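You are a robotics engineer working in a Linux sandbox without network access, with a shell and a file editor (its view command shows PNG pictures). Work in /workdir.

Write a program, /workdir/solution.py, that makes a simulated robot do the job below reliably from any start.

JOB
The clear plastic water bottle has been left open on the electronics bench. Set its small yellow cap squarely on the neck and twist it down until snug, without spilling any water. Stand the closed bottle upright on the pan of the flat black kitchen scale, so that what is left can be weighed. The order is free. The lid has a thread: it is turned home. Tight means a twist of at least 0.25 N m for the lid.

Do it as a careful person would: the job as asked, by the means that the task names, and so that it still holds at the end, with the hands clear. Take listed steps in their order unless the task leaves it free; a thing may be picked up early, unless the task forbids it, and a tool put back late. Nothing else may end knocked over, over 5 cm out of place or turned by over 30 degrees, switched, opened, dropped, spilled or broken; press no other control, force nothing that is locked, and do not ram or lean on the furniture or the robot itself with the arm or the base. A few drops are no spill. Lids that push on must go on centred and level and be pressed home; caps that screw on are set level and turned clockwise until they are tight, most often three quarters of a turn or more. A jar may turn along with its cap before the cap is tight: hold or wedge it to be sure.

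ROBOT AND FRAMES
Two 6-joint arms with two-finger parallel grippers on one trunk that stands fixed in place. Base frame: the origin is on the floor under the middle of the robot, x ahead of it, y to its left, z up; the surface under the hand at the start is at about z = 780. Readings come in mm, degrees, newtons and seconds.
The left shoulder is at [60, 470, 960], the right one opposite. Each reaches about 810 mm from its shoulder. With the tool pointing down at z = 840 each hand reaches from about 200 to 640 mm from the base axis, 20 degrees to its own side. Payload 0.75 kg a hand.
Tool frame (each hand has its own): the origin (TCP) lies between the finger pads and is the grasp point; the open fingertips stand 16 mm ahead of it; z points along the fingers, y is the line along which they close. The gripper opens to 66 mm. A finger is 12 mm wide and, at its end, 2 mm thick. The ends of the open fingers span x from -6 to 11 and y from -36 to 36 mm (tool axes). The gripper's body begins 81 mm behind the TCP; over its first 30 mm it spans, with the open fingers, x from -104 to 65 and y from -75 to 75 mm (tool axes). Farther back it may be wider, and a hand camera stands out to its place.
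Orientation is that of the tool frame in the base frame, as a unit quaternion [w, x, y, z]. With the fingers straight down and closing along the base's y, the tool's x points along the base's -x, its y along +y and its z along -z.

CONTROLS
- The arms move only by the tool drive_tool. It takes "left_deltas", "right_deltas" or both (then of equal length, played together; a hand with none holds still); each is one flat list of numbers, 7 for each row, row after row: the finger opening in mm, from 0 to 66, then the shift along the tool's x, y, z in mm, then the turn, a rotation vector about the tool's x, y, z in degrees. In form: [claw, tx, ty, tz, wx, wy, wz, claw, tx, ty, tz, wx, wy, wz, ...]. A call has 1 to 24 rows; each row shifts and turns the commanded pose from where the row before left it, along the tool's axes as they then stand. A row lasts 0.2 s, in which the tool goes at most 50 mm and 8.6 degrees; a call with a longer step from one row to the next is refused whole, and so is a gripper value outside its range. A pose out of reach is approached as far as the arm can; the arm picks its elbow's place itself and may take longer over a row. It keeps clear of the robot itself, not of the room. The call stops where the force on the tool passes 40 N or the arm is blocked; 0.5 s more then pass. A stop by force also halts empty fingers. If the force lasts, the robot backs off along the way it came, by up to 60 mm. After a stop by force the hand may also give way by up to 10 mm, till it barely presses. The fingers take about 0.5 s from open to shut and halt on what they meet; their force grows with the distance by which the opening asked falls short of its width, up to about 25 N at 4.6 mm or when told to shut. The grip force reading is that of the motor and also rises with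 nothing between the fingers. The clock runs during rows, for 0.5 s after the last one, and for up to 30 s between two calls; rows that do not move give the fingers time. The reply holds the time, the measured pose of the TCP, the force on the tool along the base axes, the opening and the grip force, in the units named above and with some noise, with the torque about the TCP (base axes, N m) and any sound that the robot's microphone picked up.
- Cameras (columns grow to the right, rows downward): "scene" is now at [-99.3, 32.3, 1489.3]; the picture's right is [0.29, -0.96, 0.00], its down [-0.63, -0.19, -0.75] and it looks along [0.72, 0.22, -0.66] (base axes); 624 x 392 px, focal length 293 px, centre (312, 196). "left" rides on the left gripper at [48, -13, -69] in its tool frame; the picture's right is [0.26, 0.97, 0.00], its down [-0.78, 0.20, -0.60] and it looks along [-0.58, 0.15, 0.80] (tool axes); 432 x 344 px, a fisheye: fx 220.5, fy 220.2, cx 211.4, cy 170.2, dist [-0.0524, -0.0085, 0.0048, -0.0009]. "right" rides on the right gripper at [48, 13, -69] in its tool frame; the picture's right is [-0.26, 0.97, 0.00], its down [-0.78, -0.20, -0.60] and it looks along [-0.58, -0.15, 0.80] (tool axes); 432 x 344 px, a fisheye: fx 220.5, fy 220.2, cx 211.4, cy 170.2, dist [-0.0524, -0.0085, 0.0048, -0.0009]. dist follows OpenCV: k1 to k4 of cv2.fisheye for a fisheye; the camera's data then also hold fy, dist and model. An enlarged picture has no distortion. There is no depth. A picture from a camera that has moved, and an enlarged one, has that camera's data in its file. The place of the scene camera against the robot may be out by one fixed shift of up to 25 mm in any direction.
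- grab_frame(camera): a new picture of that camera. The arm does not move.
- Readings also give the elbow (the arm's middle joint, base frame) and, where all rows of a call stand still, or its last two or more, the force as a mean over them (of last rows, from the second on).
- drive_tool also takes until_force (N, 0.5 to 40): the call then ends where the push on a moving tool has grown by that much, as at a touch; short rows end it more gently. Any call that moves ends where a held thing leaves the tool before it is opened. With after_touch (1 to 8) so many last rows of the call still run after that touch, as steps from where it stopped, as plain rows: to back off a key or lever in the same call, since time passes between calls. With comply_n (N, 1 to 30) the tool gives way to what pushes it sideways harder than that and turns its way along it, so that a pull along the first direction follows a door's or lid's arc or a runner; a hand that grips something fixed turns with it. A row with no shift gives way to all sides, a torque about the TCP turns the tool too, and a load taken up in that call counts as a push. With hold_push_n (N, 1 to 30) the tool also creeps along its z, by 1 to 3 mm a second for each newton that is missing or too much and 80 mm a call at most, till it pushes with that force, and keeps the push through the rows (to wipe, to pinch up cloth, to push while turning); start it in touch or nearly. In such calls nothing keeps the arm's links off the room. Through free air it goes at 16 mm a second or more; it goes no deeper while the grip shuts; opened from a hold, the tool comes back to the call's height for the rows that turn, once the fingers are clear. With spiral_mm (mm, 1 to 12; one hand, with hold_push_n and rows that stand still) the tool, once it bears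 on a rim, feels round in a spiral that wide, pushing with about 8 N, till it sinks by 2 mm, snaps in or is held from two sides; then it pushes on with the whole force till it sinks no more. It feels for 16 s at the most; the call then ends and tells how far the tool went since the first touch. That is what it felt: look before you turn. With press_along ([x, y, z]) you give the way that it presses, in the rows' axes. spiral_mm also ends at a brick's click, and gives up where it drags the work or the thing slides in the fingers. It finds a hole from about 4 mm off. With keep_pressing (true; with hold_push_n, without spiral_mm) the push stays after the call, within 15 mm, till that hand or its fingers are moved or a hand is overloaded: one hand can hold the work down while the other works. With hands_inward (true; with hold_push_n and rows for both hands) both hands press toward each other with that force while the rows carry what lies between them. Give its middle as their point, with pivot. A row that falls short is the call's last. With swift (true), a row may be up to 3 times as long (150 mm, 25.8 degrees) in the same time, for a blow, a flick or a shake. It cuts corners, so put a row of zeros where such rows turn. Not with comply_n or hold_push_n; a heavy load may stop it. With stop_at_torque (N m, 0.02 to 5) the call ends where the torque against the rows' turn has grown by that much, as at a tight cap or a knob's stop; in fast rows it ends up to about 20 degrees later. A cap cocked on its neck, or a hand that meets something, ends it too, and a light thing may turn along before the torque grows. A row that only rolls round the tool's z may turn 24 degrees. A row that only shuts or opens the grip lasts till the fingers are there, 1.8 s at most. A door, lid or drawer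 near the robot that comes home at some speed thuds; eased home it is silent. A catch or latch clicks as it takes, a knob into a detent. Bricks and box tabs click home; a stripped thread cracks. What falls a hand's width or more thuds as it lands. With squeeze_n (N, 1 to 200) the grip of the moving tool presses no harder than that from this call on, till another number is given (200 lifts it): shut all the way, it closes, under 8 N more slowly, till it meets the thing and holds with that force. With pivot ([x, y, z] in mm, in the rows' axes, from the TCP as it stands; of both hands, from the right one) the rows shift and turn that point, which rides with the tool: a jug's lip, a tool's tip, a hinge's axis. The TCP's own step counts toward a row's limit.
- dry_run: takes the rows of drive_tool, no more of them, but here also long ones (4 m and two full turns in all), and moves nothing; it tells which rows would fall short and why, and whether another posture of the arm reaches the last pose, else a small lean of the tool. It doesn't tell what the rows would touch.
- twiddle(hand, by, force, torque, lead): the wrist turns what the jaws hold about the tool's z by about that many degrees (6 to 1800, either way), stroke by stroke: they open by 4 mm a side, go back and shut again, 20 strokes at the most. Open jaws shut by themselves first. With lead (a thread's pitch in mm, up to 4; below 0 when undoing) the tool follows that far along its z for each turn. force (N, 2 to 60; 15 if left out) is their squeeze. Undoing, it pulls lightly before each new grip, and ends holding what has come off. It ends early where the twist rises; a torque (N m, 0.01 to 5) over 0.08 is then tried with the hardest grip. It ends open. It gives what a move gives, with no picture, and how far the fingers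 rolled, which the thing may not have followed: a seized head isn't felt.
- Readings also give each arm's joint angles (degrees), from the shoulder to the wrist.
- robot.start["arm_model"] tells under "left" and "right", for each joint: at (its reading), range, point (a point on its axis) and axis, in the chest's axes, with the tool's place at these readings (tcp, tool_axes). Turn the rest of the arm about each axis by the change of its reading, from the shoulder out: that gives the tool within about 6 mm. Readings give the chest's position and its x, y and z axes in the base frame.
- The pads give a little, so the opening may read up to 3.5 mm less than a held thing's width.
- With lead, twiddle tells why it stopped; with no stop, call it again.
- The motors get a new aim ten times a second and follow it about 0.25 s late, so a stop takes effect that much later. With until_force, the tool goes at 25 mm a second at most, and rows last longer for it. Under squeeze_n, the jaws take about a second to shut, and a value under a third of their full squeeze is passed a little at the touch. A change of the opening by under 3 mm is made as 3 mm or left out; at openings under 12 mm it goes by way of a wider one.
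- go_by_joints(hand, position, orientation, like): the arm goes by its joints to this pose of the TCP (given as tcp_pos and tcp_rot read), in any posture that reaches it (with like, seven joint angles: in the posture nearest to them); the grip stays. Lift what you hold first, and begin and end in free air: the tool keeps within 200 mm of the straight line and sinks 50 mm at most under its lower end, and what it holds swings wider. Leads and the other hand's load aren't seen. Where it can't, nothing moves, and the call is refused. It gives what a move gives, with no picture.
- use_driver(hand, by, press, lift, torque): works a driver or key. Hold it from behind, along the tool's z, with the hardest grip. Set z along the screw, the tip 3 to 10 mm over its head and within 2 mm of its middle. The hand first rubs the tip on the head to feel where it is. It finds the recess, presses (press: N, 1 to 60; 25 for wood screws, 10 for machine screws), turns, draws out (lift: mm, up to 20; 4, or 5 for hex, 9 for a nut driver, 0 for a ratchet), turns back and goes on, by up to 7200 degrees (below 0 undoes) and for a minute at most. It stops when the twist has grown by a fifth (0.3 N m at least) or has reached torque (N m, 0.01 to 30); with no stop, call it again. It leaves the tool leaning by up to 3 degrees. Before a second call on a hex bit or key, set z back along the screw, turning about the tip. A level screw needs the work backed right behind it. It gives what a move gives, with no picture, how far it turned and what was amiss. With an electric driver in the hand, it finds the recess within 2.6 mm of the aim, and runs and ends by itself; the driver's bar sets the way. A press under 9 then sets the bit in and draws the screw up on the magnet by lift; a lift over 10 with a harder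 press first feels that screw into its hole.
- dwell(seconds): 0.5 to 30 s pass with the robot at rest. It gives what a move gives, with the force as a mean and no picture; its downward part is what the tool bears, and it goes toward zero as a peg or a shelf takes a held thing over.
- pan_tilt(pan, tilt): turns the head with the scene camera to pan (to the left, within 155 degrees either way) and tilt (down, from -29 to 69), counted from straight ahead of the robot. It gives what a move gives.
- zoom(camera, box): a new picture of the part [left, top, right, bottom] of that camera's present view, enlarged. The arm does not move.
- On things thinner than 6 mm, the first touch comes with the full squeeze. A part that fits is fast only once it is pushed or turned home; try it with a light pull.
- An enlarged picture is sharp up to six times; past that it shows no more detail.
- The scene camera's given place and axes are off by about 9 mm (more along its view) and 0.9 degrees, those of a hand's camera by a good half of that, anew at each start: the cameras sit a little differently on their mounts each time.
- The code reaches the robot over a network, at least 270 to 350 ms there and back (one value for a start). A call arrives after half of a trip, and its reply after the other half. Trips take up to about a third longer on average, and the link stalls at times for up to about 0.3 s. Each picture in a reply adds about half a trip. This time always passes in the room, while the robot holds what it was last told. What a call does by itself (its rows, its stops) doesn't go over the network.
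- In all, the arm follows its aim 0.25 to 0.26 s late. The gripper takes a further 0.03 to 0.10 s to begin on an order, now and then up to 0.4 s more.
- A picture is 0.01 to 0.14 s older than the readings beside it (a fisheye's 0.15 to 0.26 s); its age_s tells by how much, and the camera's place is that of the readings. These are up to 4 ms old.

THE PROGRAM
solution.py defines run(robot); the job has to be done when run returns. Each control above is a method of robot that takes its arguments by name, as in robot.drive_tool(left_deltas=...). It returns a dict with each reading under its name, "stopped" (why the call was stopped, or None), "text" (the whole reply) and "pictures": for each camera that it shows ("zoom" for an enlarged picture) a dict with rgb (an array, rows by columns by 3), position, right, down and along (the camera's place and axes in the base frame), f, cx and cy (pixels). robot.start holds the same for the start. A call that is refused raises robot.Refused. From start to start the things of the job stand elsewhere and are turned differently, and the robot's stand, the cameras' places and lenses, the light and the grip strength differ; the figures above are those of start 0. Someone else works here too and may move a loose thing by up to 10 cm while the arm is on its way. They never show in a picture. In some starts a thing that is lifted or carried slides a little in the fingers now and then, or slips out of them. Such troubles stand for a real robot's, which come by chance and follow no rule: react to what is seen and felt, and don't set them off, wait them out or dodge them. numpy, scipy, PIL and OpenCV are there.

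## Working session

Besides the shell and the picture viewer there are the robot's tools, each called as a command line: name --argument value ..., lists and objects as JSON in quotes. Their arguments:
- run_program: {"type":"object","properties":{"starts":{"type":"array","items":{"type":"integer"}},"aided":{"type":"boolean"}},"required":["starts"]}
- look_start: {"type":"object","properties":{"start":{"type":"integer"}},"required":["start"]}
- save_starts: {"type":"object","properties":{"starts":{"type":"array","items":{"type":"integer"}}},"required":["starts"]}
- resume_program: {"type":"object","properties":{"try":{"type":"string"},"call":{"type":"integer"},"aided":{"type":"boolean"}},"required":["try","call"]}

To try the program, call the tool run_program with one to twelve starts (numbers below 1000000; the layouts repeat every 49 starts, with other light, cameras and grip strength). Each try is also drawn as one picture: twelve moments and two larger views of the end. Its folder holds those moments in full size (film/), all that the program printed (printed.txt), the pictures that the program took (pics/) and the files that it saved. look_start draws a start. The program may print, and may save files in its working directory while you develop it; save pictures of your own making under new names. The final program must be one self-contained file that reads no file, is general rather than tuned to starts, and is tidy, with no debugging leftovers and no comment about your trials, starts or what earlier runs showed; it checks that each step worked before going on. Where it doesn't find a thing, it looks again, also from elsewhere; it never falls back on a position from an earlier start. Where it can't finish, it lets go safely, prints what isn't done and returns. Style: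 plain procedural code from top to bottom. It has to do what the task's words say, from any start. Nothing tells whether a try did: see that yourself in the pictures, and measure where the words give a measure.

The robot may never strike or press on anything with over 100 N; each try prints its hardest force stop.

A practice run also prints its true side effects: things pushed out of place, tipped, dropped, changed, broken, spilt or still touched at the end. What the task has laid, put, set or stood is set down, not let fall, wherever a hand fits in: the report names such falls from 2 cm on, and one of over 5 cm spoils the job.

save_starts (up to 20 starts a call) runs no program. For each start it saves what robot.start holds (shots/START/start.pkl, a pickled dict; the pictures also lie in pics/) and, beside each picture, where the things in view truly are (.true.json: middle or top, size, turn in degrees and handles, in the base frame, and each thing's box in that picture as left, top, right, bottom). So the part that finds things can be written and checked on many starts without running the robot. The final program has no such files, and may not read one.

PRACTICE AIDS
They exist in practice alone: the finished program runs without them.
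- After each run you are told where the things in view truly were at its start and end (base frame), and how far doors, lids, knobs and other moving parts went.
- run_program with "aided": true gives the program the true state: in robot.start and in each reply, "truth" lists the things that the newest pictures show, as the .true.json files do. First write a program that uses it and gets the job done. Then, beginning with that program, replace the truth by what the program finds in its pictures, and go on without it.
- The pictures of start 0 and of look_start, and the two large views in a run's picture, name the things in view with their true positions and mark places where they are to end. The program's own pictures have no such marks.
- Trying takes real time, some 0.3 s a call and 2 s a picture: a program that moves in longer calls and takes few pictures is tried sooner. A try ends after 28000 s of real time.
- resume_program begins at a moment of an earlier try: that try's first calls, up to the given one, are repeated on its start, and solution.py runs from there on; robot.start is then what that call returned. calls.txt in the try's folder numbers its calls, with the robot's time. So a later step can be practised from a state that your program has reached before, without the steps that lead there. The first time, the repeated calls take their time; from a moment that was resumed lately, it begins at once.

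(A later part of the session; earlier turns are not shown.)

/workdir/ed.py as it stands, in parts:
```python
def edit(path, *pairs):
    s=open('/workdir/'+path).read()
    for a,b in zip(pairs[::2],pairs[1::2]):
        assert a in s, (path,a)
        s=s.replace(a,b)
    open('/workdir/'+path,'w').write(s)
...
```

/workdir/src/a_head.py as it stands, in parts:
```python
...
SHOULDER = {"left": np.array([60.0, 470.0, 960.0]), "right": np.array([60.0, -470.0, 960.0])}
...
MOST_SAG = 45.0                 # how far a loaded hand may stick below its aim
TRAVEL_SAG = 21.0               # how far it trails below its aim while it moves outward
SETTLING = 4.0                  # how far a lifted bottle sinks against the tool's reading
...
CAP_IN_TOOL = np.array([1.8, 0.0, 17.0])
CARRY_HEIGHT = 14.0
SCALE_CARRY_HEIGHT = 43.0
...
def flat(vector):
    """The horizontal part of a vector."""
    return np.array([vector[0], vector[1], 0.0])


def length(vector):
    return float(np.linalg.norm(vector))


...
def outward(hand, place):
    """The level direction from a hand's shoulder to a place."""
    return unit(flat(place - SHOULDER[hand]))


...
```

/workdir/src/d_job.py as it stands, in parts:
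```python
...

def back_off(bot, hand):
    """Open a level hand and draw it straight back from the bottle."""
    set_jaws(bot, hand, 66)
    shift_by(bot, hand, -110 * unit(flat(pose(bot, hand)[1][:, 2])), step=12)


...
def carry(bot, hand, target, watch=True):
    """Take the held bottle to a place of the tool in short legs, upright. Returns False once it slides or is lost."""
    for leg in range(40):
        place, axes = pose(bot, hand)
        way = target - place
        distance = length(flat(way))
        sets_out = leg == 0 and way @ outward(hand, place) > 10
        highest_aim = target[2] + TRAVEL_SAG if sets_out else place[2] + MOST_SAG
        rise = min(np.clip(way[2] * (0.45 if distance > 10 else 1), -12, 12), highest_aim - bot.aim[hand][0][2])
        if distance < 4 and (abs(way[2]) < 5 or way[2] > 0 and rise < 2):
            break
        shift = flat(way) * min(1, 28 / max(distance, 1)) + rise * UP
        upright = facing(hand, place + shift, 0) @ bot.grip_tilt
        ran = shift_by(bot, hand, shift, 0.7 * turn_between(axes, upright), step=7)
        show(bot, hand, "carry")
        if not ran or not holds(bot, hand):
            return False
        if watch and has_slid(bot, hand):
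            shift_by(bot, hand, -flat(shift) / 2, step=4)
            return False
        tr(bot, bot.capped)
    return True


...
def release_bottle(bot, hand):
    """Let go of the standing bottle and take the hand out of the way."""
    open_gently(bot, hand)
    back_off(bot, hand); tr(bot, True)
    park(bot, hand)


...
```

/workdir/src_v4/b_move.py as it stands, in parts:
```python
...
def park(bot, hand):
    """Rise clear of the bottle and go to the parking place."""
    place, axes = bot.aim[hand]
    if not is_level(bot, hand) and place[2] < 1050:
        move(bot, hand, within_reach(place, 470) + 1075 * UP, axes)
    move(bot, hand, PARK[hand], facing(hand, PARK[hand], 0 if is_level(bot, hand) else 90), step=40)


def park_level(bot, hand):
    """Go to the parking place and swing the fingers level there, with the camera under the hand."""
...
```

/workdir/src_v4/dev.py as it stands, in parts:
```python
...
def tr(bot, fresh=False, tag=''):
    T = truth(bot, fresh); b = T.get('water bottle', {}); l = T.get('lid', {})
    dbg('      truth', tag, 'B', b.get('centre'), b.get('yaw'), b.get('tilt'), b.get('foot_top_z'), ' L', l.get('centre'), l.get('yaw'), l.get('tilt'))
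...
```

```bash
cd /workdir && cat t15.py t11.py ev.py; ls runs | tail -30
```

```text
import re,glob,sys,numpy as np
def nums(s): return [float(x) for x in re.findall(r'-?\d+\.?\d*',s)]
for r in sys.argv[1:]:
  for d in sorted(glob.glob(f'runs/{r}_start*'),key=lambda x:int(x.split('start')[1])):
    L=open(d+'/dev.txt').read().split('\n'); seg=[]; stopped=False; prev=None
    def flush():
        if len(seg)>5: print(d.split('start')[1].rjust(3),' '.join(seg))
    for i,l in enumerate(L):
        if 'left the tool' in l: stopped=True
        if 'gripped left' in l:
            flush(); p=np.array(nums(l.split(' p ')[1])[:3]); z0=p[2]; prev=p
            seg=['R%d g%d%s:'%(np.hypot(p[0]-60,p[1]-470),nums(l.split(' err ')[1])[2],'*' if stopped else '')]
        if ' carry left' in l:
            p=np.array(nums(l.split(' p ')[1])[:3]); e=nums(l.split(' err ')[1])[2]
            o=np.hypot(p[0]-60,p[1]-470)-np.hypot(prev[0]-60,prev[1]-470); mv=np.hypot(*(p-prev)[:2]); prev=p
            seg.append('%d/%d%s'%(p[2]-z0,e,'(%+d)'%o if mv>6 else ''))
    flush()
import re,glob,sys
def nums(s): return [float(x) for x in re.findall(r'-?\d+\.?\d*',s)]
for r in sys.argv[1:]:
  for d in sorted(glob.glob(f'runs/{r}_start*'),key=lambda x:int(x.split('start')[1])):
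    L=open(d+'/dev.txt').read().split('\n'); out=[]; z0=None; cur=None
    for i,l in enumerate(L):
        if 'gripped left' in l: z0=nums(l.split(' p ')[1])[2]; out.append('|')
        if ' carry left' in l:
            z=nums(l.split(' p ')[1])[2]; e=nums(l.split(' err ')[1])[2]
            t=[x for x in L[i+1:i+4] if 'truth' in x and ' B [' in x]
            b=nums(t[0].split(' B ')[1]) if t else None
            s='%d/%s'%(z-z0, '%d'%(b[2]-886.5) if b else '?')
            if b and b[4]>4: s+='t%d'%b[4]
            if any('left the tool' in x for x in L[i-1:i]): s+='!LEFT'
            y=[x for x in L[i+1:i+2] if 'yellow' in x]
            if y and float(y[0].split()[-1])<0.6: s+='!SLID'
            out.append(s)
    print(d.split('/')[1],' '.join(out))
import sys,re,glob
# one-line event trace of each start of a run
for d in sorted(glob.glob(f'runs/{sys.argv[1]}_start*'),key=lambda x:int(x.split('start')[1])):
    if len(sys.argv)>2 and d.split('start')[1] not in sys.argv[2:]: continue
    out=[];legs=0;tw=[]
    for l in open(d+'/dev.txt'):
        m=re.match(r'\s*([\d.]+) #(\d+) (.*)',l)
        if not m: continue
        t=m[3];n=m[2]
        if t.startswith('carry'): legs+=1; continue
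        if t.startswith('twist'): tw.append(t.split()); continue
        e=None
        if t.startswith('gripped'): e='%s%s@%s'%(t.split()[1][0].upper(),re.search(r' w ([\d.]+)',t)[1],n)
        elif t.startswith('yellow') and float(t.split()[2])<0.6: e='SLID'
        elif t.startswith('cap sits'):
            v=[float(x) for x in re.search(r'\[(.*)\]',t)[1].split()]
            if abs(v[2]-17)>2.5 or abs(v[0]-1.8)>2.5: e='capslid(%.0f,%.0f)'%(v[0],v[2])
        elif t.startswith('put down'): e='putdown'
        elif t.startswith('RESULT'): e='gap%.1f'%float(t.split()[-1])
        elif '>>' in t: e='LEFT' if 'left the tool' in t else 'FORCE@'+n if 'force' in t else 'heard(%s)@%s'%(t.split('heard: ')[1][:14],n) if 'heard' in t else t[:70]
        elif t.startswith('CHECK'): e='off'+re.sub(r'\s+',' ',t.split('off')[1])
        elif t.startswith(('GIVEUP','INJECT')): e=t
        elif 'checkpoint' in t and ('tight' in t): e='T%s:%s'%(tw[-1][1],tw[-1][2]) if tw else 'T'
        if e:
            if legs: out.append('c%d'%legs); legs=0
            out.append(e)
    print(d.split('_')[1],' '.join(out))
043_start114
044_start114
044_start13
044_start15
044_start16
044_start18
044_start19
044_start22
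044_start25
044_start27
044_start34
044_start5
044_start6
045_start15
046_start114
047_start1
047_start10
047_start11
047_start18
047_start2
047_start21
047_start22
047_start27
047_start30
047_start31
047_start4
047_start9
048_start2
049_start2
050_start2
```

```bash
cd /workdir && python3 t15.py 047 044; python3 t11.py 047 | cut -c1-600; python3 ev.py 047
```

```text
  1 R640 g-12: 0/-24 0/-35 2/-42 5/-42 6/-43 11/-40(-25) 16/-36(-26) 28/0(-23)
  1 R590 g4*: 0/-7 0/-20 5/-26 11/-28 18/-22(-23) 18/-20(-25) 18/-18(-25) 18/-16(-20)
  1 R504 g0*: 0/-11 2/-20 13/-21 29/-5(+18) 22/-5(+23) 18/-5(+22) 16/-5(+22) 15/-5(+23) 13/-6(+23) 12/-7(+18)
  2 R657 g-10: 0/-22 0/-34 0/-44 2/-42(-26) 7/-40(-27) 13/-36(-26) 19/-30(-28) 17/-30(-11)
  2 R559 g-8: 0/-20 0/-32 5/-39 10/-39 26/0(+15)
  2 R587 g4*: 0/-7 0/-19 5/-26 13/-26 38/0(+11)
  2 R625 g3*: 0/-8 0/-20 0/-32 12/-32 27/-7(+5) 24/-4(+9) 19/-4(+11) 16/-4(+4)
  4 R636 g-9: 0/-22 0/-34 0/-44 5/-40(-25) 12/-36(-27) 16/-33(-28) 17/-31(-22)
  4 R544 g-8: 0/-20 0/-32 7/-37 13/-38 16/-18(+16) 16/-17(+19) 14/-18(+20) 12/-20(+20) 12/-21(+22) 12/-22(+12)
  9 R557 g-8: 0/-19 0/-31 5/-38 9/-41 18/-17(+15) 17/-16(+19) 14/-17(+20) 13/-18(+19) 12/-20(+20) 13/-20
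 10 R623 g6*: 0/-5 0/-17 3/-26 12/-27 15/-25(-26) 17/-22(-27) 18/-19(-27) 18/-18(-26) 18/-15(-24)
 10 R503 g3*: 0/-8 1/-18 10/-21 32/-1(+15) 23/-2(+18) 19/-2(+18) 17/-1(+19) 14/-2(+20) 14/-2(+21) 13/-3(+21) 12/-4(+18)
 11 R575 g-6: 0/-18 0/-30 3/-38 9/-39 13/-40 20/-33(-26) 20/-30(-27) 20/-28(-13) 23/-18 22/-10 15/-8
 11 R520 g-6: 0/-18 0/-29 8/-33 13/-33 20/-14(+6) 18/-13(+11) 14/-15(+11) 14/-15(+13) 12/-16(+13) 12/-16(+17) 12/-17(+15) 11/-19(+17) 12/-19(+16) 12/-19(+15)
 18 R588 g-9: 0/-21 0/-33 5/-39 10/-39 16/-35(-24) 16/-33(-27) 18/-31(-16)
 18 R541 g-8: 0/-20 0/-32 7/-36 12/-37 18/-16(+18) 17/-15(+21) 15/-15(+22) 14/-16(+22) 13/-17(+22) 12/-18(+8)
 21 R579 g-7: 0/-19 0/-31 2/-41 5/-42 10/-39 16/-35(-26) 18/-32(-28) 18/-29(-18) 20/-23 22/-14 19/-9 13/-9
 21 R513 g-6: 0/-18 0/-30 8/-34 13/-35 29/0(+10)
 21 R535 g3*: 0/-9 0/-21 6/-26 13/-26 30/-4(+8) 25/-2(+13) 19/-2(+13) 17/-2(+15) 13/-4(+15) 15/-3(+15)
 21 R627 g4*: 0/-7 0/-19 0/-31 10/-32 29/-5(+7) 24/-3(+14) 19/-3(+8) 13/-4
 22 R610 g-9: 0/-21 0/-33 7/-38 11/-40 14/-20(+2) 14/-19(+9) 14/-19(+10) 14/-19(+11) 13/-20(+13)
 27 R602 g-8: 0/-19 0/-31 3/-40 8/-39 15/-38 16/-36(-27) 17/-34(-27) 19/-30(-27) 20/-26(-29) 23/-17 23/-8 13/-8
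 27 R498 g-5: 0/-17 0/-29 9/-32 20/-14(+17) 18/-13(+21) 15/-14(+19) 15/-14(+23)
 27 R578 g-8: 0/-20 0/-32 4/-40 8/-40 12/-41 18/-16(+16) 16/-17(+21) 14/-18(+22) 13/-19(+18)
 30 R522 g-7: 0/-19 1/-30 9/-34 19/-26(-23) 19/-24(-28) 15/-23(-6)
 30 R477 g-5: 0/-17 1/-27 11/-30 20/-14(+18) 18/-13(+20) 16/-14(+21) 12/-17(+21) 14/-16(+23) 12/-18(+23) 12/-18(+23) 10/-20(+23)
 31 R624 g-9: 0/-21 0/-33 0/-44 4/-41(-24) 10/-38(-23) 16/-34(-25) 18/-31(-22) 19/-28(-25) 18/-26(-22) 18/-24(-22) 15/-23(-6)
 31 R461 g-3: 0/-15 1/-26 9/-29 21/-13(+18) 18/-13(+20) 16/-13(+20) 14/-13(+23) 12/-15(+22) 12/-15(+24) 12/-16(+22) 10/-19(+23) 11/-19(+19)
  5 R582 g-8: 0/-20 0/-32 2/-42 8/-38 13/-39 18/-34(-22) 19/-31(-24) 20/-28(-24) 16/-25(-5)
  5 R516 g-7: 0/-20 0/-31 10/-32 18/-16(+20) 18/-14(+21) 14/-16(+22) 12/-18(+22) 12/-18(+24) 11/-20(+23) 14/-19
  6 R593 g-8: 0/-21 0/-33 1/-43 11/-35(-26) 15/-32(-26)
  6 R553 g-7: 0/-19 0/-31 4/-38 10/-39 17/-17(+16) 14/-18(+18) 15/-17(+19) 14/-18(+18) 12/-19(+21) 12/-20(+9)
 13 R579 g-8: 0/-20 0/-32 0/-43 10/-35(-25) 15/-31(-27) 18/-28(-28)
 13 R511 g-5: 0/-18 0/-29 6/-35 13/-35 20/-14(+15) 17/-14(+19) 15/-15(+20) 13/-16(+20) 12/-16(+21) 11/-18(+22) 11/-19(+22)
 15 R570 g-9: 0/-21 0/-33 5/-39 8/-41 11/-42 21/-33(-23) 19/-31(-17) 22/-23 22/-15 19/-9 12/-11
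 15 R532 g-7: 0/-19 0/-31 7/-36 13/-36 18/-16(+15) 16/-16(+18) 15/-16(+19) 13/-17(+17) 13/-18(+21) 10/-21(+21) 12/-21(+9)
 16 R675 g-10: 0/-22 0/-35 0/-45 1/-43(-28) 1/-44(-28) 6/-39(-28) 13/-36(-29)
 16 R571 g-6: 0/-18 0/-30 3/-39 8/-40 12/-40 16/-18(+11) 16/-17(+15) 14/-18(+15) 13/-19(+18) 13/-19(+17) 13/-19(+7)
 18 R573 g-8: 0/-20 0/-32 5/-39 9/-40 29/0(-23)
 18 R572 g4*: 0/-7 0/-19 5/-25 14/-25 18/-20(-23) 29/0(-23)
 18 R550 g4*: 0/-7 0/-19 7/-23 12/-25 30/-4(+18) 32/0(+21)
 18 R593 g2*: 0/-9 0/-21 5/-27 14/-27 30/-4(+15) 22/-4(+20) 18/-5(+21) 15/-5(+7)
 19 R545 g-6: 0/-18 0/-30 8/-34 11/-36 17/-31(-26) 18/-28(-27) 20/-25(-27) 19/-23(-12) 21/-15 20/-8 13/-9
 19 R457 g-4: 0/-16 1/-26 11/-28 22/-12(+19) 19/-11(+21) 16/-12(+22) 14/-12(+22) 13/-14(+22) 12/-15(+24) 11/-16(+22) 12/-16(+24) 12/-17(+19)
 22 R597 g-7: 0/-19 0/-31 3/-40 7/-40 9/-42 15/-19(+6) 15/-18(+9) 12/-20(+11) 13/-20(+11) 13/-20(+12) 13/-20(+7)
 25 R592 g-7: 0/-20 0/-31 2/-41 8/-38 12/-40 16/-36(-26) 20/-32(-27) 19/-30(-28) 19/-27(-28) 19/-25(-18) 18/-20
 25 R471 g-4: 0/-16 0/-28 10/-29 22/-12(+15) 19/-11(+18) 15/-12(+17) 14/-13(+18) 14/-12(+20) 13/-13(+20) 12/-14(+21) 11/-16(+21) 10/-18(+22) 11/-18(+9)
 27 R608 g-7: 0/-19 0/-31 4/-39 8/-41 10/-43 16/-38(-26) 19/-34(-28) 19/-32(-26) 21/-27(-27) 16/-25(-7)
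 27 R502 g-5: 0/-17 0/-29 8/-32 15/-31 20/-14(+18) 18/-14(+20) 16/-13(+21) 14/-15(+21) 12/-16(+23) 10/-18(+22) 10/-20(+22)
 34 R618 g-10: 0/-22 0/-35 0/-43 7/-38(-25) 12/-35(-27) 15/-33(-11)
 34 R566 g-9: 0/-22 0/-34 5/-39 10/-40 17/-17(+12) 14/-18(+15) 14/-19(+16) 14/-18(+17) 12/-20(+17) 12/-21(+14)
114 R676 g-9: 0/-22 0/-34 0/-44 0/-44(-26) 2/-42(-28) 9/-38(-27) 14/-35(-27) 17/-32(-24)
114 R555 g-5: 0/-17 0/-29 4/-36 12/-37 18/-16(+15) 16/-16(+16) 15/-16(+18) 13/-17(+18) 14/-17(+19) 13/-18(+13)
047_start1 | 0/0 0/0 0/0 17/?!SLID | 0/0 0/0 2/2 5/5 6/6 11/11 16/16 28/0!LEFT | 0/0 0/0 5/5 11/11 18/18 18/18 18/19 18/19 | 0/0 2/2 13/13 29/29 22/21 18/17 16/15 15/14 13/12 12/8 |
047_start2 | 0/0 0/0 0/0 2/2 7/7 13/13 19/19 17/17 | 0/0 0/0 5/5 21/?!SLID | 0/0 0/0 5/5 10/10 26/0!LEFT | 0/0 0/0 5/5 13/13 38/0!LEFT | 0/0 0/0 0/0 12/12 27/24 24/21 19/17 16/14 |
047_start4 | 0/0 0/0 0/0 5/5 12/12 16/16 17/17 | 0/0 0/0 7/7 13/13 16/16 16/16 14/14 12/12 12/12 12/12 |
047_start9 | 0/0 0/0 5/5 9/9 18/18 17/17 14/14 13/13 12/12 13/13 |
047_start10 | 0/0 0/0 0/0 15/?!SLID | 0/0 0/0 0/0 15/?!SLID | 0/0 0/0 0/0 15/0!SLID | 0/0 0/0 3/3 12/12 15/15 17/17 18/18 18/17 18/17 | 0/0 1/2 10/10 32/33 23/24 19/20 17/18 14/16 14/16 13/16 12/15 |
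047_start11 | 0/0 0/0 3/3 9/8 13/13 20/20 20/19 20/19 23/23 22/22 15/14 | 0/0 0/0 8/8 13/13 20/20 18/18 14/14 14/14 12/12 12/12 12/12 11/11 12/12 12/12 |
047_start18 | 0/0 0/0 13/?!SLID | 0/0 0/0 15/?!SLID | 0/0 0/0 5/5 10/10 16/16 16/16 18/18 | 0/0 0/0 6/6 21/?!SLID | 0/0 0/0 7/7 12/12 18/18 17/16 15/15 14/14 13/13 12/12 |
047_start21 | 0/0 0/0 2/2 5/5 10/10 16/16 18/18 18/19 20/20 22/22 19/19 13/13 | 0/0 0/0 8/8 13/11 29/0!LEFT | 0/0 0/0 6/3 13/10 30/26t5 25/21 19/16 17/13 13/10 15/?!SLID | 0/0 0/0 2/3 22/?!SLID | 0/0 0/0 0/1 10/11 29/29 24/24 19/19 13/13 |
047_start22 | 0/0 0/0 9/?!SLID | 0/0 0/0 7/7 11/11 14/14 14/14 14/14 14/13 13/13 |
047_start27 | 0/0 0/0 0/0 18/?!SLID | 0/0 0/0 3/3 8/8 15/15 16/16 17/17 19/19 20/21 23/23 23/23 13/14 | 0/0 0/0 9/9 20/20 18/17 15/14 15/?!SLID | 0/0 0/0 4/4 8/8 12/11 18/17 16/14 14/12 13/11 |
047_start30 | 0/0 1/1 9/9 19/19 19/19 15/15 | 0/0 1/2 11/11t5 20/20t5 18/18t5 16/16t5 12/13 14/15t5 12/13t5 12/14t5 10/13t5 |
047_start31 | 0/0 0/0 0/0 4/4 10/9 16/16 18/17 19/18 18/18 18/17 15/13 | 0/0 1/1 9/9 21/21 18/18 16/16 14/15 12/14 12/14 12/14 10/12 11/13 |
start1 L22.7@22 c4 SLID L22.7@144 c7 LEFT c1 L22.3@185 c8 L23.0@228 R30.2@250 c10 L36.7@304 gap-7.1 T268.0:0.47 R26.6@464 c15 off [2.88 9.35 0. ]
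start2 L22.9@25 c8 L22.9@74 R30.7@104 c4 SLID L22.9@147 c4 LEFT c1 L22.9@185 c4 LEFT c1 L23.7@222 c8 L38.2@264 gap-6.8 T281.0:0.46 R26.8@439 c4 SLID off [-319.81 75.6 0. ] R28.1@493 c4 SLID off [-287.01 79.69 0. ] R28.3@553 c12 off [12.58 2.98 0. ]
start4 L22.0@24 c7 L22.8@71 R30.4@92 c10 L35.3@143 gap-7.2 T272.0:0.46 R27.7@311 c16 off [7.36 0.65 0. ]
start9 L23.0@20 R30.6@52 c10 L35.3@104 gap-7.2 T272.0:0.49 R27.7@315 c15 off [15.59 9.76 0. ]
start10 L22.8@22 c4 SLID L23.2@67 c4 SLID L22.8@109 c4 SLID LEFT L23.2@146 c9 L23.6@193 R30.8@216 c11 L34.6@266 gap-8.2 T268.0:0.46 R28.1@450 c17 off [7.34 1.84 0. ]
start11 L22.9@27 c11 L22.6@78 R30.4@103 c14 L35.3@163 gap-6.7 T272.0:0.45 R30.1@355 c17 off [-8.17 12.11 0. ]
start18 L22.4@24 c3 SLID    >> drive_tool ["left hand out of reach, approached as far as the ar L22.4@66 c3 SLID    >> drive_tool ["left hand out of reach, approached as far as the ar L22.4@102 c7 L22.4@148 R30.8@177 c4 SLID L22.7@220 c10 L36.3@271 capslid(1,20) gap-3.3 gap-7.2 T300.0:0.46 R28.4@529 c16 off [11.88 5.87 0. ]
start21 L22.8@23 c12 L22.8@74 R30.4@93 c4 LEFT c1 L23.0@135 c10 SLID L22.8@175 c4 SLID L22.8@211 c8 L35.8@249 gap-7.4 T268.0:0.5 R27.6@397 c15 off [-5.98 9.41 0. ]
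start22 L22.7@20 R30.6@53 c3 SLID L22.7@93 c9 L33.8@141 gap-6.0 T264.0:0.46 R31.0@308 c15 off [-1.86 -7.35 0. ]
start27 L22.8@23 c4 SLID L22.7@69 c12 L22.7@118 R31.2@150 c7 SLID L22.7@197 c9 L36.2@241 gap-5.9 T272.0:0.49 R27.3@409 c16 off [39.42 -7.4 0. ] R27.1@506 c5 off [10.62 -1.09 0. ]
start30 L23.4@20 c6 L22.9@66 R30.9@97 c11 L32.8@156 gap-6.8 T276.0:0.48 R28.6@341 c15 off [30.67 5.22 0. ]
start31 L22.6@23 c11 L22.9@158 R31.1@191 c12 L36.6@246 gap-7.5 T293.0:0.5 R28.5@423 c14 off [14.57 -5.02 0. ]
```

```bash
cd /workdir && cp -r src src_v5 && cat ed.py && python3 - <<'E'
exec(open('ed.py').read())
edit('src/a_head.py',
 'TRAVEL_SAG = 21.0               # how far it trails below its aim while it moves outward',
 'TRAVEL_SAG = 0.032              # how far it trails below its aim while it moves outward, per mm of reach',
 'CARRY_HEIGHT = 14.0','CARRY_HEIGHT = 11.0')
edit('src/d_job.py',
 '''            back_off(bot, hand)
        park(bot, hand)
    raise''','''            back_off(bot, hand)
        park_level(bot, hand)
    raise''',
 '''        back_off(bot, hand)
        park(bot, hand)
        grip_bottle''','''        back_off(bot, hand)
        park_level(bot, hand)
        grip_bottle''',
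 '''    back_off(bot, hand); tr(bot, True)
    park(bot, hand)''','''    back_off(bot, hand); tr(bot, True)
    park_level(bot, hand)''',
 '''        sets_out = leg == 0 and way @ outward(hand, place) > 10
        highest_aim = target[2] + TRAVEL_SAG if sets_out else place[2] + MOST_SAG
        rise = min(np.clip(way[2] * (0.45 if distance > 10 else 1), -12, 12), highest_aim - bot.aim[hand][0][2])
''','''        highest_aim = place[2] + MOST_SAG
        if leg == 0 and way @ outward(hand, place) > 10:
            highest_aim = target[2] + TRAVEL_SAG * length(flat(place - SHOULDER[hand]))
        gain = 0.5 if distance > 10 and way[2] > 0 else 1
        rise = min(np.clip(gain * way[2], -12, 12), highest_aim - bot.aim[hand][0][2])
''')
E
./mk.sh e19.py && diff -r src src_v5
```

```text
def edit(path, *pairs):
    s=open('/workdir/'+path).read()
    for a,b in zip(pairs[::2],pairs[1::2]):
        assert a in s, (path,a)
        s=s.replace(a,b)
    open('/workdir/'+path,'w').write(s)
def between(path, start, end, new):
    s=open('/workdir/'+path).read(); a=s.index(start); b=s.index(end,a) if end else len(s)
    open('/workdir/'+path,'w').write(s[:a]+new+s[b:])
diff -r src/a_head.py src_v5/a_head.py
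23c23
< TRAVEL_SAG = 0.032              # how far it trails below its aim while it moves outward, per mm of reach
---
> TRAVEL_SAG = 21.0               # how far it trails below its aim while it moves outward
61c61
< CARRY_HEIGHT = 11.0
---
> CARRY_HEIGHT = 14.0
diff -r src/d_job.py src_v5/d_job.py
75c75
<         park_level(bot, hand)
---
>         park(bot, hand)
108c108
<         park_level(bot, hand)
---
>         park(bot, hand)
130,134c130,132
<         highest_aim = place[2] + MOST_SAG
<         if leg == 0 and way @ outward(hand, place) > 10:
<             highest_aim = target[2] + TRAVEL_SAG * length(flat(place - SHOULDER[hand]))
<         gain = 0.5 if distance > 10 and way[2] > 0 else 1
<         rise = min(np.clip(gain * way[2], -12, 12), highest_aim - bot.aim[hand][0][2])
---
>         sets_out = leg == 0 and way @ outward(hand, place) > 10
>         highest_aim = target[2] + TRAVEL_SAG if sets_out else place[2] + MOST_SAG
>         rise = min(np.clip(way[2] * (0.45 if distance > 10 else 1), -12, 12), highest_aim - bot.aim[hand][0][2])
197c195
<     park_level(bot, hand)
---
>     park(bot, hand)
```

run_program --starts '[2,10,18,21,1,27,22,15,19,34,16,30]' --aided true

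```text
start 2: the program ran to its end; ended at 561 s after 460 calls; force stops 0; side effects: none; picture: runs/051_start2/film.png
truly, at the start (base frame, mm): water bottle middle [451.0, -53.0, 886.0], turned 20.0 degrees; kitchen scale pan top [675.0, -190.0, 798.0], turned -90.0 degrees; lid middle [450.0, -150.0, 786.0], turned -90.0 degrees
truly, at the end (base frame, mm): water bottle middle [675.0, -181.0, 904.0], turned -19.0 degrees; kitchen scale pan top [675.0, -190.0, 798.0], turned -90.0 degrees; lid middle [675.0, -181.0, 1008.0], turned -5.0 degrees; kitchen scale tare button middle [571.0, -245.0, 799.0], slid to -0.0 (shut 0.0, open 2.0); propeller tray middle [577.0, 450.0, 789.0], turned -90.0 degrees; throttle stick middle [641.0, 132.0, 840.0], turned to -0.0 degrees (shut 0.0, open 48.0)
truly, parts that move: kitchen scale tare button slides from 0 (shut) to 2 (open) mm: -0 at the start, -0 to -0 on the way, -0 at the end; throttle stick turns from 0 (shut) to 48 (open) degrees: -0 at the start, -0 to -0 on the way, -0 at the end; pitch stick turns from 0 (shut) to 24 (open) degrees: -0 at the start, -0 to -0 on the way, -0 at the end; radio power key slides from 0 (shut) to 2 (open) mm: -0 at the start, -0 to -0 on the way, -0 at the end; arming switch turns from 0 (shut) to 40 (open) degrees: -0 at the start, -0 to -0 on the way, -0 at the end; flux remover spray trigger turns from 0 (shut) to 20 (open) degrees: -0 at the start, -0 to -0 on the way, -0 at the end
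Done: the cap is tight and the bottle stands on the pan.

start 10: the program ran to its end; ended at 605 s after 457 calls; force stops 0; side effects: none; picture: runs/051_start10/film.png
truly, at the start (base frame, mm): water bottle middle [487.0, 17.0, 886.0], turned 136.0 degrees; kitchen scale pan top [675.0, -140.0, 798.0], turned -90.0 degrees; lid middle [450.0, -100.0, 786.0], turned -90.0 degrees
truly, at the end (base frame, mm): water bottle middle [682.0, -134.0, 904.0], turned 106.0 degrees; kitchen scale pan top [675.0, -140.0, 798.0], turned -90.0 degrees; propeller tray middle [577.0, 500.0, 789.0], turned -90.0 degrees; kitchen scale tare button middle [571.0, -195.0, 799.0], slid to -0.0 (shut 0.0, open 2.0); throttle stick middle [641.0, 182.0, 840.0], turned to -0.0 degrees (shut 0.0, open 48.0); lid middle [682.0, -134.0, 1008.0], turned -10.0 degrees; arming switch middle [676.0, 201.0, 832.0], turned to -0.0 degrees (shut 0.0, open 40.0)
truly, parts that move: kitchen scale tare button slides from 0 (shut) to 2 (open) mm: -0 at the start, -0 to -0 on the way, -0 at the end; throttle stick turns from 0 (shut) to 48 (open) degrees: -0 at the start, -0 to -0 on the way, -0 at the end; pitch stick turns from 0 (shut) to 24 (open) degrees: -0 at the start, -0 to -0 on the way, -0 at the end; arming switch turns from 0 (shut) to 40 (open) degrees: -0 at the start, -0 to -0 on the way, -0 at the end; radio power key slides from 0 (shut) to 2 (open) mm: -0 at the start, -0 to -0 on the way, -0 at the end; flux remover spray trigger turns from 0 (shut) to 20 (open) degrees: -0 at the start, -0 to -0 on the way, -0 at the end
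Done: the cap is tight and the bottle stands on the pan.

start 18: the program ran to its end; ended at 557 s after 415 calls; force stops 0; side effects: none; picture: runs/051_start18/film.png
truly, at the start (base frame, mm): water bottle middle [361.0, -15.0, 886.0], turned 141.0 degrees; kitchen scale pan top [675.0, -140.0, 798.0], turned -90.0 degrees; lid middle [450.0, -100.0, 786.0], turned -90.0 degrees
truly, at the end (base frame, mm): water bottle middle [681.0, -149.0, 904.0], turned 104.0 degrees; kitchen scale pan top [675.0, -140.0, 798.0], turned -90.0 degrees; propeller tray middle [577.0, 500.0, 789.0], turned -90.0 degrees; kitchen scale tare button middle [571.0, -195.0, 799.0], slid to -0.0 (shut 0.0, open 2.0); lid middle [681.0, -149.0, 1008.0], turned -15.0 degrees; throttle stick middle [641.0, 182.0, 840.0], turned to -0.0 degrees (shut 0.0, open 48.0); arming switch middle [676.0, 201.0, 832.0], turned to -0.0 degrees (shut 0.0, open 40.0)
truly, parts that move: kitchen scale tare button slides from 0 (shut) to 2 (open) mm: -0 at the start, -0 to -0 on the way, -0 at the end; throttle stick turns from 0 (shut) to 48 (open) degrees: -0 at the start, -0 to -0 on the way, -0 at the end; arming switch turns from 0 (shut) to 40 (open) degrees: -0 at the start, -0 to -0 on the way, -0 at the end; pitch stick turns from 0 (shut) to 24 (open) degrees: -0 at the start, -0 to -0 on the way, -0 at the end; radio power key slides from 0 (shut) to 2 (open) mm: -0 at the start, -0 to -0 on the way, -0 at the end; flux remover spray trigger turns from 0 (shut) to 20 (open) degrees: -0 at the start, -0 to -0 on the way, -0 at the end
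Done: the cap is tight and the bottle stands on the pan.

start 21: the program ran to its end; ended at 611 s after 472 calls; force stops 0; side effects: none; picture: runs/051_start21/film.png
truly, at the start (base frame, mm): water bottle middle [452.0, 47.0, 886.0], turned -153.0 degrees; kitchen scale pan top [675.0, -140.0, 798.0], turned -90.0 degrees; lid middle [450.0, -100.0, 786.0], turned -90.0 degrees
truly, at the end (base frame, mm): water bottle middle [679.0, -130.0, 904.0], turned 164.0 degrees; kitchen scale pan top [675.0, -140.0, 798.0], turned -90.0 degrees; propeller tray middle [577.0, 500.0, 789.0], turned -90.0 degrees; kitchen scale tare button middle [571.0, -195.0, 799.0], slid to -0.0 (shut 0.0, open 2.0); lid middle [679.0, -130.0, 1008.0], turned -7.0 degrees; throttle stick middle [641.0, 182.0, 840.0], turned to -0.0 degrees (shut 0.0, open 48.0)
truly, parts that move: kitchen scale tare button slides from 0 (shut) to 2 (open) mm: -0 at the start, -0 to -0 on the way, -0 at the end; throttle stick turns from 0 (shut) to 48 (open) degrees: -0 at the start, -0 to -0 on the way, -0 at the end; arming switch turns from 0 (shut) to 40 (open) degrees: -0 at the start, -0 to -0 on the way, -0 at the end; pitch stick turns from 0 (shut) to 24 (open) degrees: -0 at the start, -0 to -0 on the way, -0 at the end; radio power key slides from 0 (shut) to 2 (open) mm: -0 at the start, -0 to -0 on the way, -0 at the end; flux remover spray trigger turns from 0 (shut) to 20 (open) degrees: -0 at the start, -0 to -0 on the way, -0 at the end
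Done: the cap is tight and the bottle stands on the pan.

start 1: the program ran to its end; ended at 585 s after 498 calls; force stops 0; side effects: none; picture: runs/051_start1/film.png
truly, at the start (base frame, mm): water bottle middle [373.0, -65.0, 886.0], turned 104.0 degrees; kitchen scale pan top [675.0, -140.0, 798.0], turned -90.0 degrees; lid middle [450.0, -100.0, 786.0], turned -90.0 degrees; kitchen scale tare button middle [571.0, -195.0, 799.0], slid to -0.0 (shut 0.0, open 2.0)
truly, at the end (base frame, mm): water bottle middle [669.0, -135.0, 904.0], turned 74.0 degrees; kitchen scale pan top [675.0, -140.0, 798.0], turned -90.0 degrees; propeller tray middle [577.0, 500.0, 789.0], turned -90.0 degrees; lid middle [669.0, -135.0, 1008.0], turned -9.0 degrees; kitchen scale tare button middle [571.0, -195.0, 799.0], slid to -0.0 (shut 0.0, open 2.0); throttle stick middle [641.0, 182.0, 840.0], turned to -0.0 degrees (shut 0.0, open 48.0)
truly, parts that move: kitchen scale tare button slides from 0 (shut) to 2 (open) mm: -0 at the start, -0 to -0 on the way, -0 at the end; throttle stick turns from 0 (shut) to 48 (open) degrees: -0 at the start, -0 to -0 on the way, -0 at the end; pitch stick turns from 0 (shut) to 24 (open) degrees: -0 at the start, -0 to -0 on the way, -0 at the end; radio power key slides from 0 (shut) to 2 (open) mm: -0 at the start, -0 to -0 on the way, -0 at the end; arming switch turns from 0 (shut) to 40 (open) degrees: -0 at the start, -0 to -0 on the way, -0 at the end; flux remover spray trigger turns from 0 (shut) to 20 (open) degrees: -0 at the start, -0 to -0 on the way, -0 at the end
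Done: the cap is tight and the bottle stands on the pan.

start 27: the program ran to its end; ended at 659 s after 514 calls; force stops 0; side effects: none; picture: runs/051_start27/film.png
truly, at the start (base frame, mm): water bottle middle [416.0, 1.0, 886.0], turned 112.0 degrees; kitchen scale pan top [675.0, -140.0, 798.0], turned -90.0 degrees; lid middle [450.0, -100.0, 786.0], turned -90.0 degrees
truly, at the end (base frame, mm): water bottle middle [674.0, -141.0, 904.0], turned 70.0 degrees; kitchen scale pan top [675.0, -140.0, 798.0], turned -90.0 degrees; kitchen scale tare button middle [571.0, -195.0, 799.0], slid to -0.0 (shut 0.0, open 2.0); lid middle [674.0, -141.0, 1008.0], turned -26.0 degrees; propeller tray middle [577.0, 500.0, 789.0], turned -90.0 degrees; throttle stick middle [641.0, 182.0, 840.0], turned to -0.0 degrees (shut 0.0, open 48.0); arming switch middle [676.0, 201.0, 832.0], turned to -0.0 degrees (shut 0.0, open 40.0)
truly, parts that move: kitchen scale tare button slides from 0 (shut) to 2 (open) mm: -0 at the start, -0 to -0 on the way, -0 at the end; throttle stick turns from 0 (shut) to 48 (open) degrees: -0 at the start, -0 to -0 on the way, -0 at the end; arming switch turns from 0 (shut) to 40 (open) degrees: -0 at the start, -0 to -0 on the way, -0 at the end; pitch stick turns from 0 (shut) to 24 (open) degrees: -0 at the start, -0 to -0 on the way, -0 at the end; radio power key slides from 0 (shut) to 2 (open) mm: -0 at the start, -0 to -0 on the way, -0 at the end; flux remover spray trigger turns from 0 (shut) to 20 (open) degrees: -0 at the start, -0 to -0 on the way, -0 at the end
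Done: the cap is tight and the bottle stands on the pan.

start 22: the program ran to its end; ended at 489 s after 379 calls; force stops 0; side effects: none; picture: runs/051_start22/film.png
truly, at the start (base frame, mm): water bottle middle [452.0, 22.0, 886.0], turned 113.0 degrees; kitchen scale pan top [675.0, -190.0, 798.0], turned -90.0 degrees; lid middle [450.0, -150.0, 786.0], turned -90.0 degrees
truly, at the end (base frame, mm): water bottle middle [666.0, -194.0, 904.0], turned 70.0 degrees; kitchen scale pan top [675.0, -190.0, 798.0], turned -90.0 degrees; propeller tray middle [577.0, 450.0, 789.0], turned -90.0 degrees; lid middle [666.0, -194.0, 1008.0], turned -13.0 degrees; kitchen scale tare button middle [571.0, -245.0, 799.0], slid to -0.0 (shut 0.0, open 2.0); throttle stick middle [641.0, 132.0, 840.0], turned to -0.0 degrees (shut 0.0, open 48.0)
truly, parts that move: kitchen scale tare button slides from 0 (shut) to 2 (open) mm: -0 at the start, -0 to -0 on the way, -0 at the end; throttle stick turns from 0 (shut) to 48 (open) degrees: -0 at the start, -0 to -0 on the way, -0 at the end; pitch stick turns from 0 (shut) to 24 (open) degrees: -0 at the start, -0 to -0 on the way, -0 at the end; radio power key slides from 0 (shut) to 2 (open) mm: -0 at the start, -0 to -0 on the way, -0 at the end; arming switch turns from 0 (shut) to 40 (open) degrees: -0 at the start, -0 to -0 on the way, -0 at the end; flux remover spray trigger turns from 0 (shut) to 20 (open) degrees: -0 at the start, -0 to -0 on the way, -0 at the end
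Done: the cap is tight and the bottle stands on the pan.

start 15: the program ran to its end; ended at 508 s after 382 calls; force stops 0; side effects: none; picture: runs/051_start15/film.png
truly, at the start (base frame, mm): water bottle middle [427.0, 46.0, 886.0], turned -124.0 degrees; kitchen scale pan top [675.0, -190.0, 798.0], turned -90.0 degrees; lid middle [450.0, -150.0, 786.0], turned -90.0 degrees
truly, at the end (base frame, mm): water bottle middle [682.0, -205.0, 904.0], turned -167.0 degrees; kitchen scale pan top [675.0, -190.0, 798.0], turned -90.0 degrees; propeller tray middle [577.0, 450.0, 789.0], turned -90.0 degrees; lid middle [682.0, -205.0, 1008.0], turned -17.0 degrees; kitchen scale tare button middle [571.0, -245.0, 799.0], slid to -0.0 (shut 0.0, open 2.0)
truly, parts that move: kitchen scale tare button slides from 0 (shut) to 2 (open) mm: -0 at the start, -0 to -0 on the way, -0 at the end; throttle stick turns from 0 (shut) to 48 (open) degrees: -0 at the start, -0 to -0 on the way, -0 at the end; radio power key slides from 0 (shut) to 2 (open) mm: -0 at the start, -0 to -0 on the way, -0 at the end; arming switch turns from 0 (shut) to 40 (open) degrees: -0 at the start, -0 to -0 on the way, -0 at the end; pitch stick turns from 0 (shut) to 24 (open) degrees: -0 at the start, -0 to -0 on the way, -0 at the end; flux remover spray trigger turns from 0 (shut) to 20 (open) degrees: -0 at the start, -0 to -0 on the way, -0 at the end
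Done: the cap is tight and the bottle stands on the pan.

start 19: the program ran to its end; ended at 594 s after 465 calls; force stops 0; side effects: none; picture: runs/051_start19/film.png
truly, at the start (base frame, mm): water bottle middle [405.0, 55.0, 886.0], turned 67.0 degrees; kitchen scale pan top [675.0, -90.0, 798.0], turned -90.0 degrees; lid middle [450.0, -50.0, 786.0], turned -90.0 degrees
truly, at the end (base frame, mm): water bottle middle [674.0, -82.0, 904.0], turned 33.0 degrees; kitchen scale pan top [675.0, -90.0, 798.0], turned -90.0 degrees; throttle stick middle [641.0, 232.0, 840.0], turned to -0.0 degrees (shut 0.0, open 48.0); propeller tray middle [577.0, 550.0, 789.0], turned -90.0 degrees; arming switch middle [676.0, 251.0, 832.0], turned to -0.0 degrees (shut 0.0, open 40.0); radio power key middle [649.0, 190.0, 820.0], slid to -0.0 (shut 0.0, open 2.0); radio transmitter middle [649.0, 190.0, 800.0], turned -90.0 degrees; pitch stick middle [649.0, 148.0, 842.0], turned to -0.0 degrees (shut 0.0, open 24.0); kitchen scale tare button middle [571.0, -145.0, 799.0], slid to -0.0 (shut 0.0, open 2.0)
truly, parts that move: throttle stick turns from 0 (shut) to 48 (open) degrees: -0 at the start, -0 to -0 on the way, -0 at the end; kitchen scale tare button slides from 0 (shut) to 2 (open) mm: -0 at the start, -0 to -0 on the way, -0 at the end; pitch stick turns from 0 (shut) to 24 (open) degrees: -0 at the start, -0 to -0 on the way, -0 at the end; arming switch turns from 0 (shut) to 40 (open) degrees: -0 at the start, -0 to -0 on the way, -0 at the end; flux remover spray trigger turns from 0 (shut) to 20 (open) degrees: -0 at the start, -0 to -0 on the way, -0 at the end; radio power key slides from 0 (shut) to 2 (open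) mm: -0 at the start, -0 to -0 on the way, -0 at the end
Done: the cap is tight and the bottle stands on the pan.

start 34: the program ran to its end; ended at 517 s after 407 calls; force stops 0; side effects: none; picture: runs/051_start34/film.png
truly, at the start (base frame, mm): water bottle middle [442.0, -8.0, 886.0], turned 117.0 degrees; kitchen scale pan top [675.0, -190.0, 798.0], turned -90.0 degrees; lid middle [450.0, -150.0, 786.0], turned -90.0 degrees
truly, at the end (base frame, mm): water bottle middle [682.0, -198.0, 904.0], turned 69.0 degrees; kitchen scale pan top [675.0, -190.0, 798.0], turned -90.0 degrees; propeller tray middle [577.0, 450.0, 789.0], turned -90.0 degrees; lid middle [682.0, -198.0, 1008.0], turned -20.0 degrees; kitchen scale tare button middle [571.0, -245.0, 799.0], slid to -0.0 (shut 0.0, open 2.0)
truly, parts that move: kitchen scale tare button slides from 0 (shut) to 2 (open) mm: -0 at the start, -0 to -0 on the way, -0 at the end; pitch stick turns from 0 (shut) to 24 (open) degrees: -0 at the start, -0 to -0 on the way, -0 at the end; throttle stick turns from 0 (shut) to 48 (open) degrees: -0 at the start, -0 to -0 on the way, -0 at the end; arming switch turns from 0 (shut) to 40 (open) degrees: -0 at the start, -0 to -0 on the way, -0 at the end; radio power key slides from 0 (shut) to 2 (open) mm: -0 at the start, -0 to -0 on the way, -0 at the end; flux remover spray trigger turns from 0 (shut) to 20 (open) degrees: -0 at the start, -0 to -0 on the way, -0 at the end
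Done: the cap is tight and the bottle stands on the pan.

start 16: the program ran to its end; ended at 566 s after 424 calls; force stops 0; side effects: none; picture: runs/051_start16/film.png
truly, at the start (base frame, mm): water bottle middle [453.0, -68.0, 886.0], turned 71.0 degrees; kitchen scale pan top [675.0, -190.0, 798.0], turned -90.0 degrees; lid middle [450.0, -150.0, 786.0], turned -90.0 degrees
truly, at the end (base frame, mm): water bottle middle [678.0, -181.0, 904.0], turned 39.0 degrees; kitchen scale pan top [675.0, -190.0, 798.0], turned -90.0 degrees; kitchen scale tare button middle [571.0, -245.0, 799.0], slid to -0.0 (shut 0.0, open 2.0); lid middle [678.0, -181.0, 1008.0], turned -4.0 degrees; propeller tray middle [577.0, 450.0, 789.0], turned -90.0 degrees
truly, parts that move: kitchen scale tare button slides from 0 (shut) to 2 (open) mm: -0 at the start, -0 to -0 on the way, -0 at the end; pitch stick turns from 0 (shut) to 24 (open) degrees: -0 at the start, -0 to -0 on the way, -0 at the end; radio power key slides from 0 (shut) to 2 (open) mm: -0 at the start, -0 to -0 on the way, -0 at the end; throttle stick turns from 0 (shut) to 48 (open) degrees: -0 at the start, -0 to -0 on the way, -0 at the end; arming switch turns from 0 (shut) to 40 (open) degrees: -0 at the start, -0 to -0 on the way, -0 at the end; flux remover spray trigger turns from 0 (shut) to 20 (open) degrees: -0 at the start, -0 to -0 on the way, -0 at the end
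Done: the cap is tight and the bottle stands on the pan.

start 30: the program ran to its end; ended at 577 s after 439 calls; force stops 0; side effects: none; picture: runs/051_start30/film.png
truly, at the start (base frame, mm): water bottle middle [419.0, 98.0, 886.0], turned 17.0 degrees; kitchen scale pan top [675.0, -90.0, 798.0], turned -90.0 degrees; lid middle [450.0, -50.0, 786.0], turned -90.0 degrees; radio transmitter middle [649.0, 190.0, 800.0], turned -90.0 degrees
truly, at the end (base frame, mm): water bottle middle [675.0, -90.0, 904.0], turned -11.0 degrees; kitchen scale pan top [675.0, -90.0, 798.0], turned -90.0 degrees; throttle stick middle [641.0, 232.0, 840.0], turned to -0.0 degrees (shut 0.0, open 48.0); propeller tray middle [577.0, 550.0, 789.0], turned -90.0 degrees; kitchen scale tare button middle [571.0, -145.0, 799.0], slid to -0.0 (shut 0.0, open 2.0); arming switch middle [676.0, 251.0, 832.0], turned to -0.0 degrees (shut 0.0, open 40.0); lid middle [675.0, -90.0, 1008.0], turned -12.0 degrees; radio power key middle [649.0, 190.0, 820.0], slid to -0.0 (shut 0.0, open 2.0); radio transmitter middle [649.0, 190.0, 800.0], turned -90.0 degrees; pitch stick middle [649.0, 148.0, 842.0], turned to -0.0 degrees (shut 0.0, open 24.0)
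truly, parts that move: throttle stick turns from 0 (shut) to 48 (open) degrees: -0 at the start, -0 to -0 on the way, -0 at the end; kitchen scale tare button slides from 0 (shut) to 2 (open) mm: -0 at the start, -0 to -0 on the way, -0 at the end; pitch stick turns from 0 (shut) to 24 (open) degrees: -0 at the start, -0 to -0 on the way, -0 at the end; radio power key slides from 0 (shut) to 2 (open) mm: -0 at the start, -0 to -0 on the way, -0 at the end; arming switch turns from 0 (shut) to 40 (open) degrees: -0 at the start, -0 to -0 on the way, -0 at the end; flux remover spray trigger turns from 0 (shut) to 20 (open) degrees: -0 at the start, -0 to -0 on the way, -0 at the end
Done: the cap is tight and the bottle stands on the pan.
```

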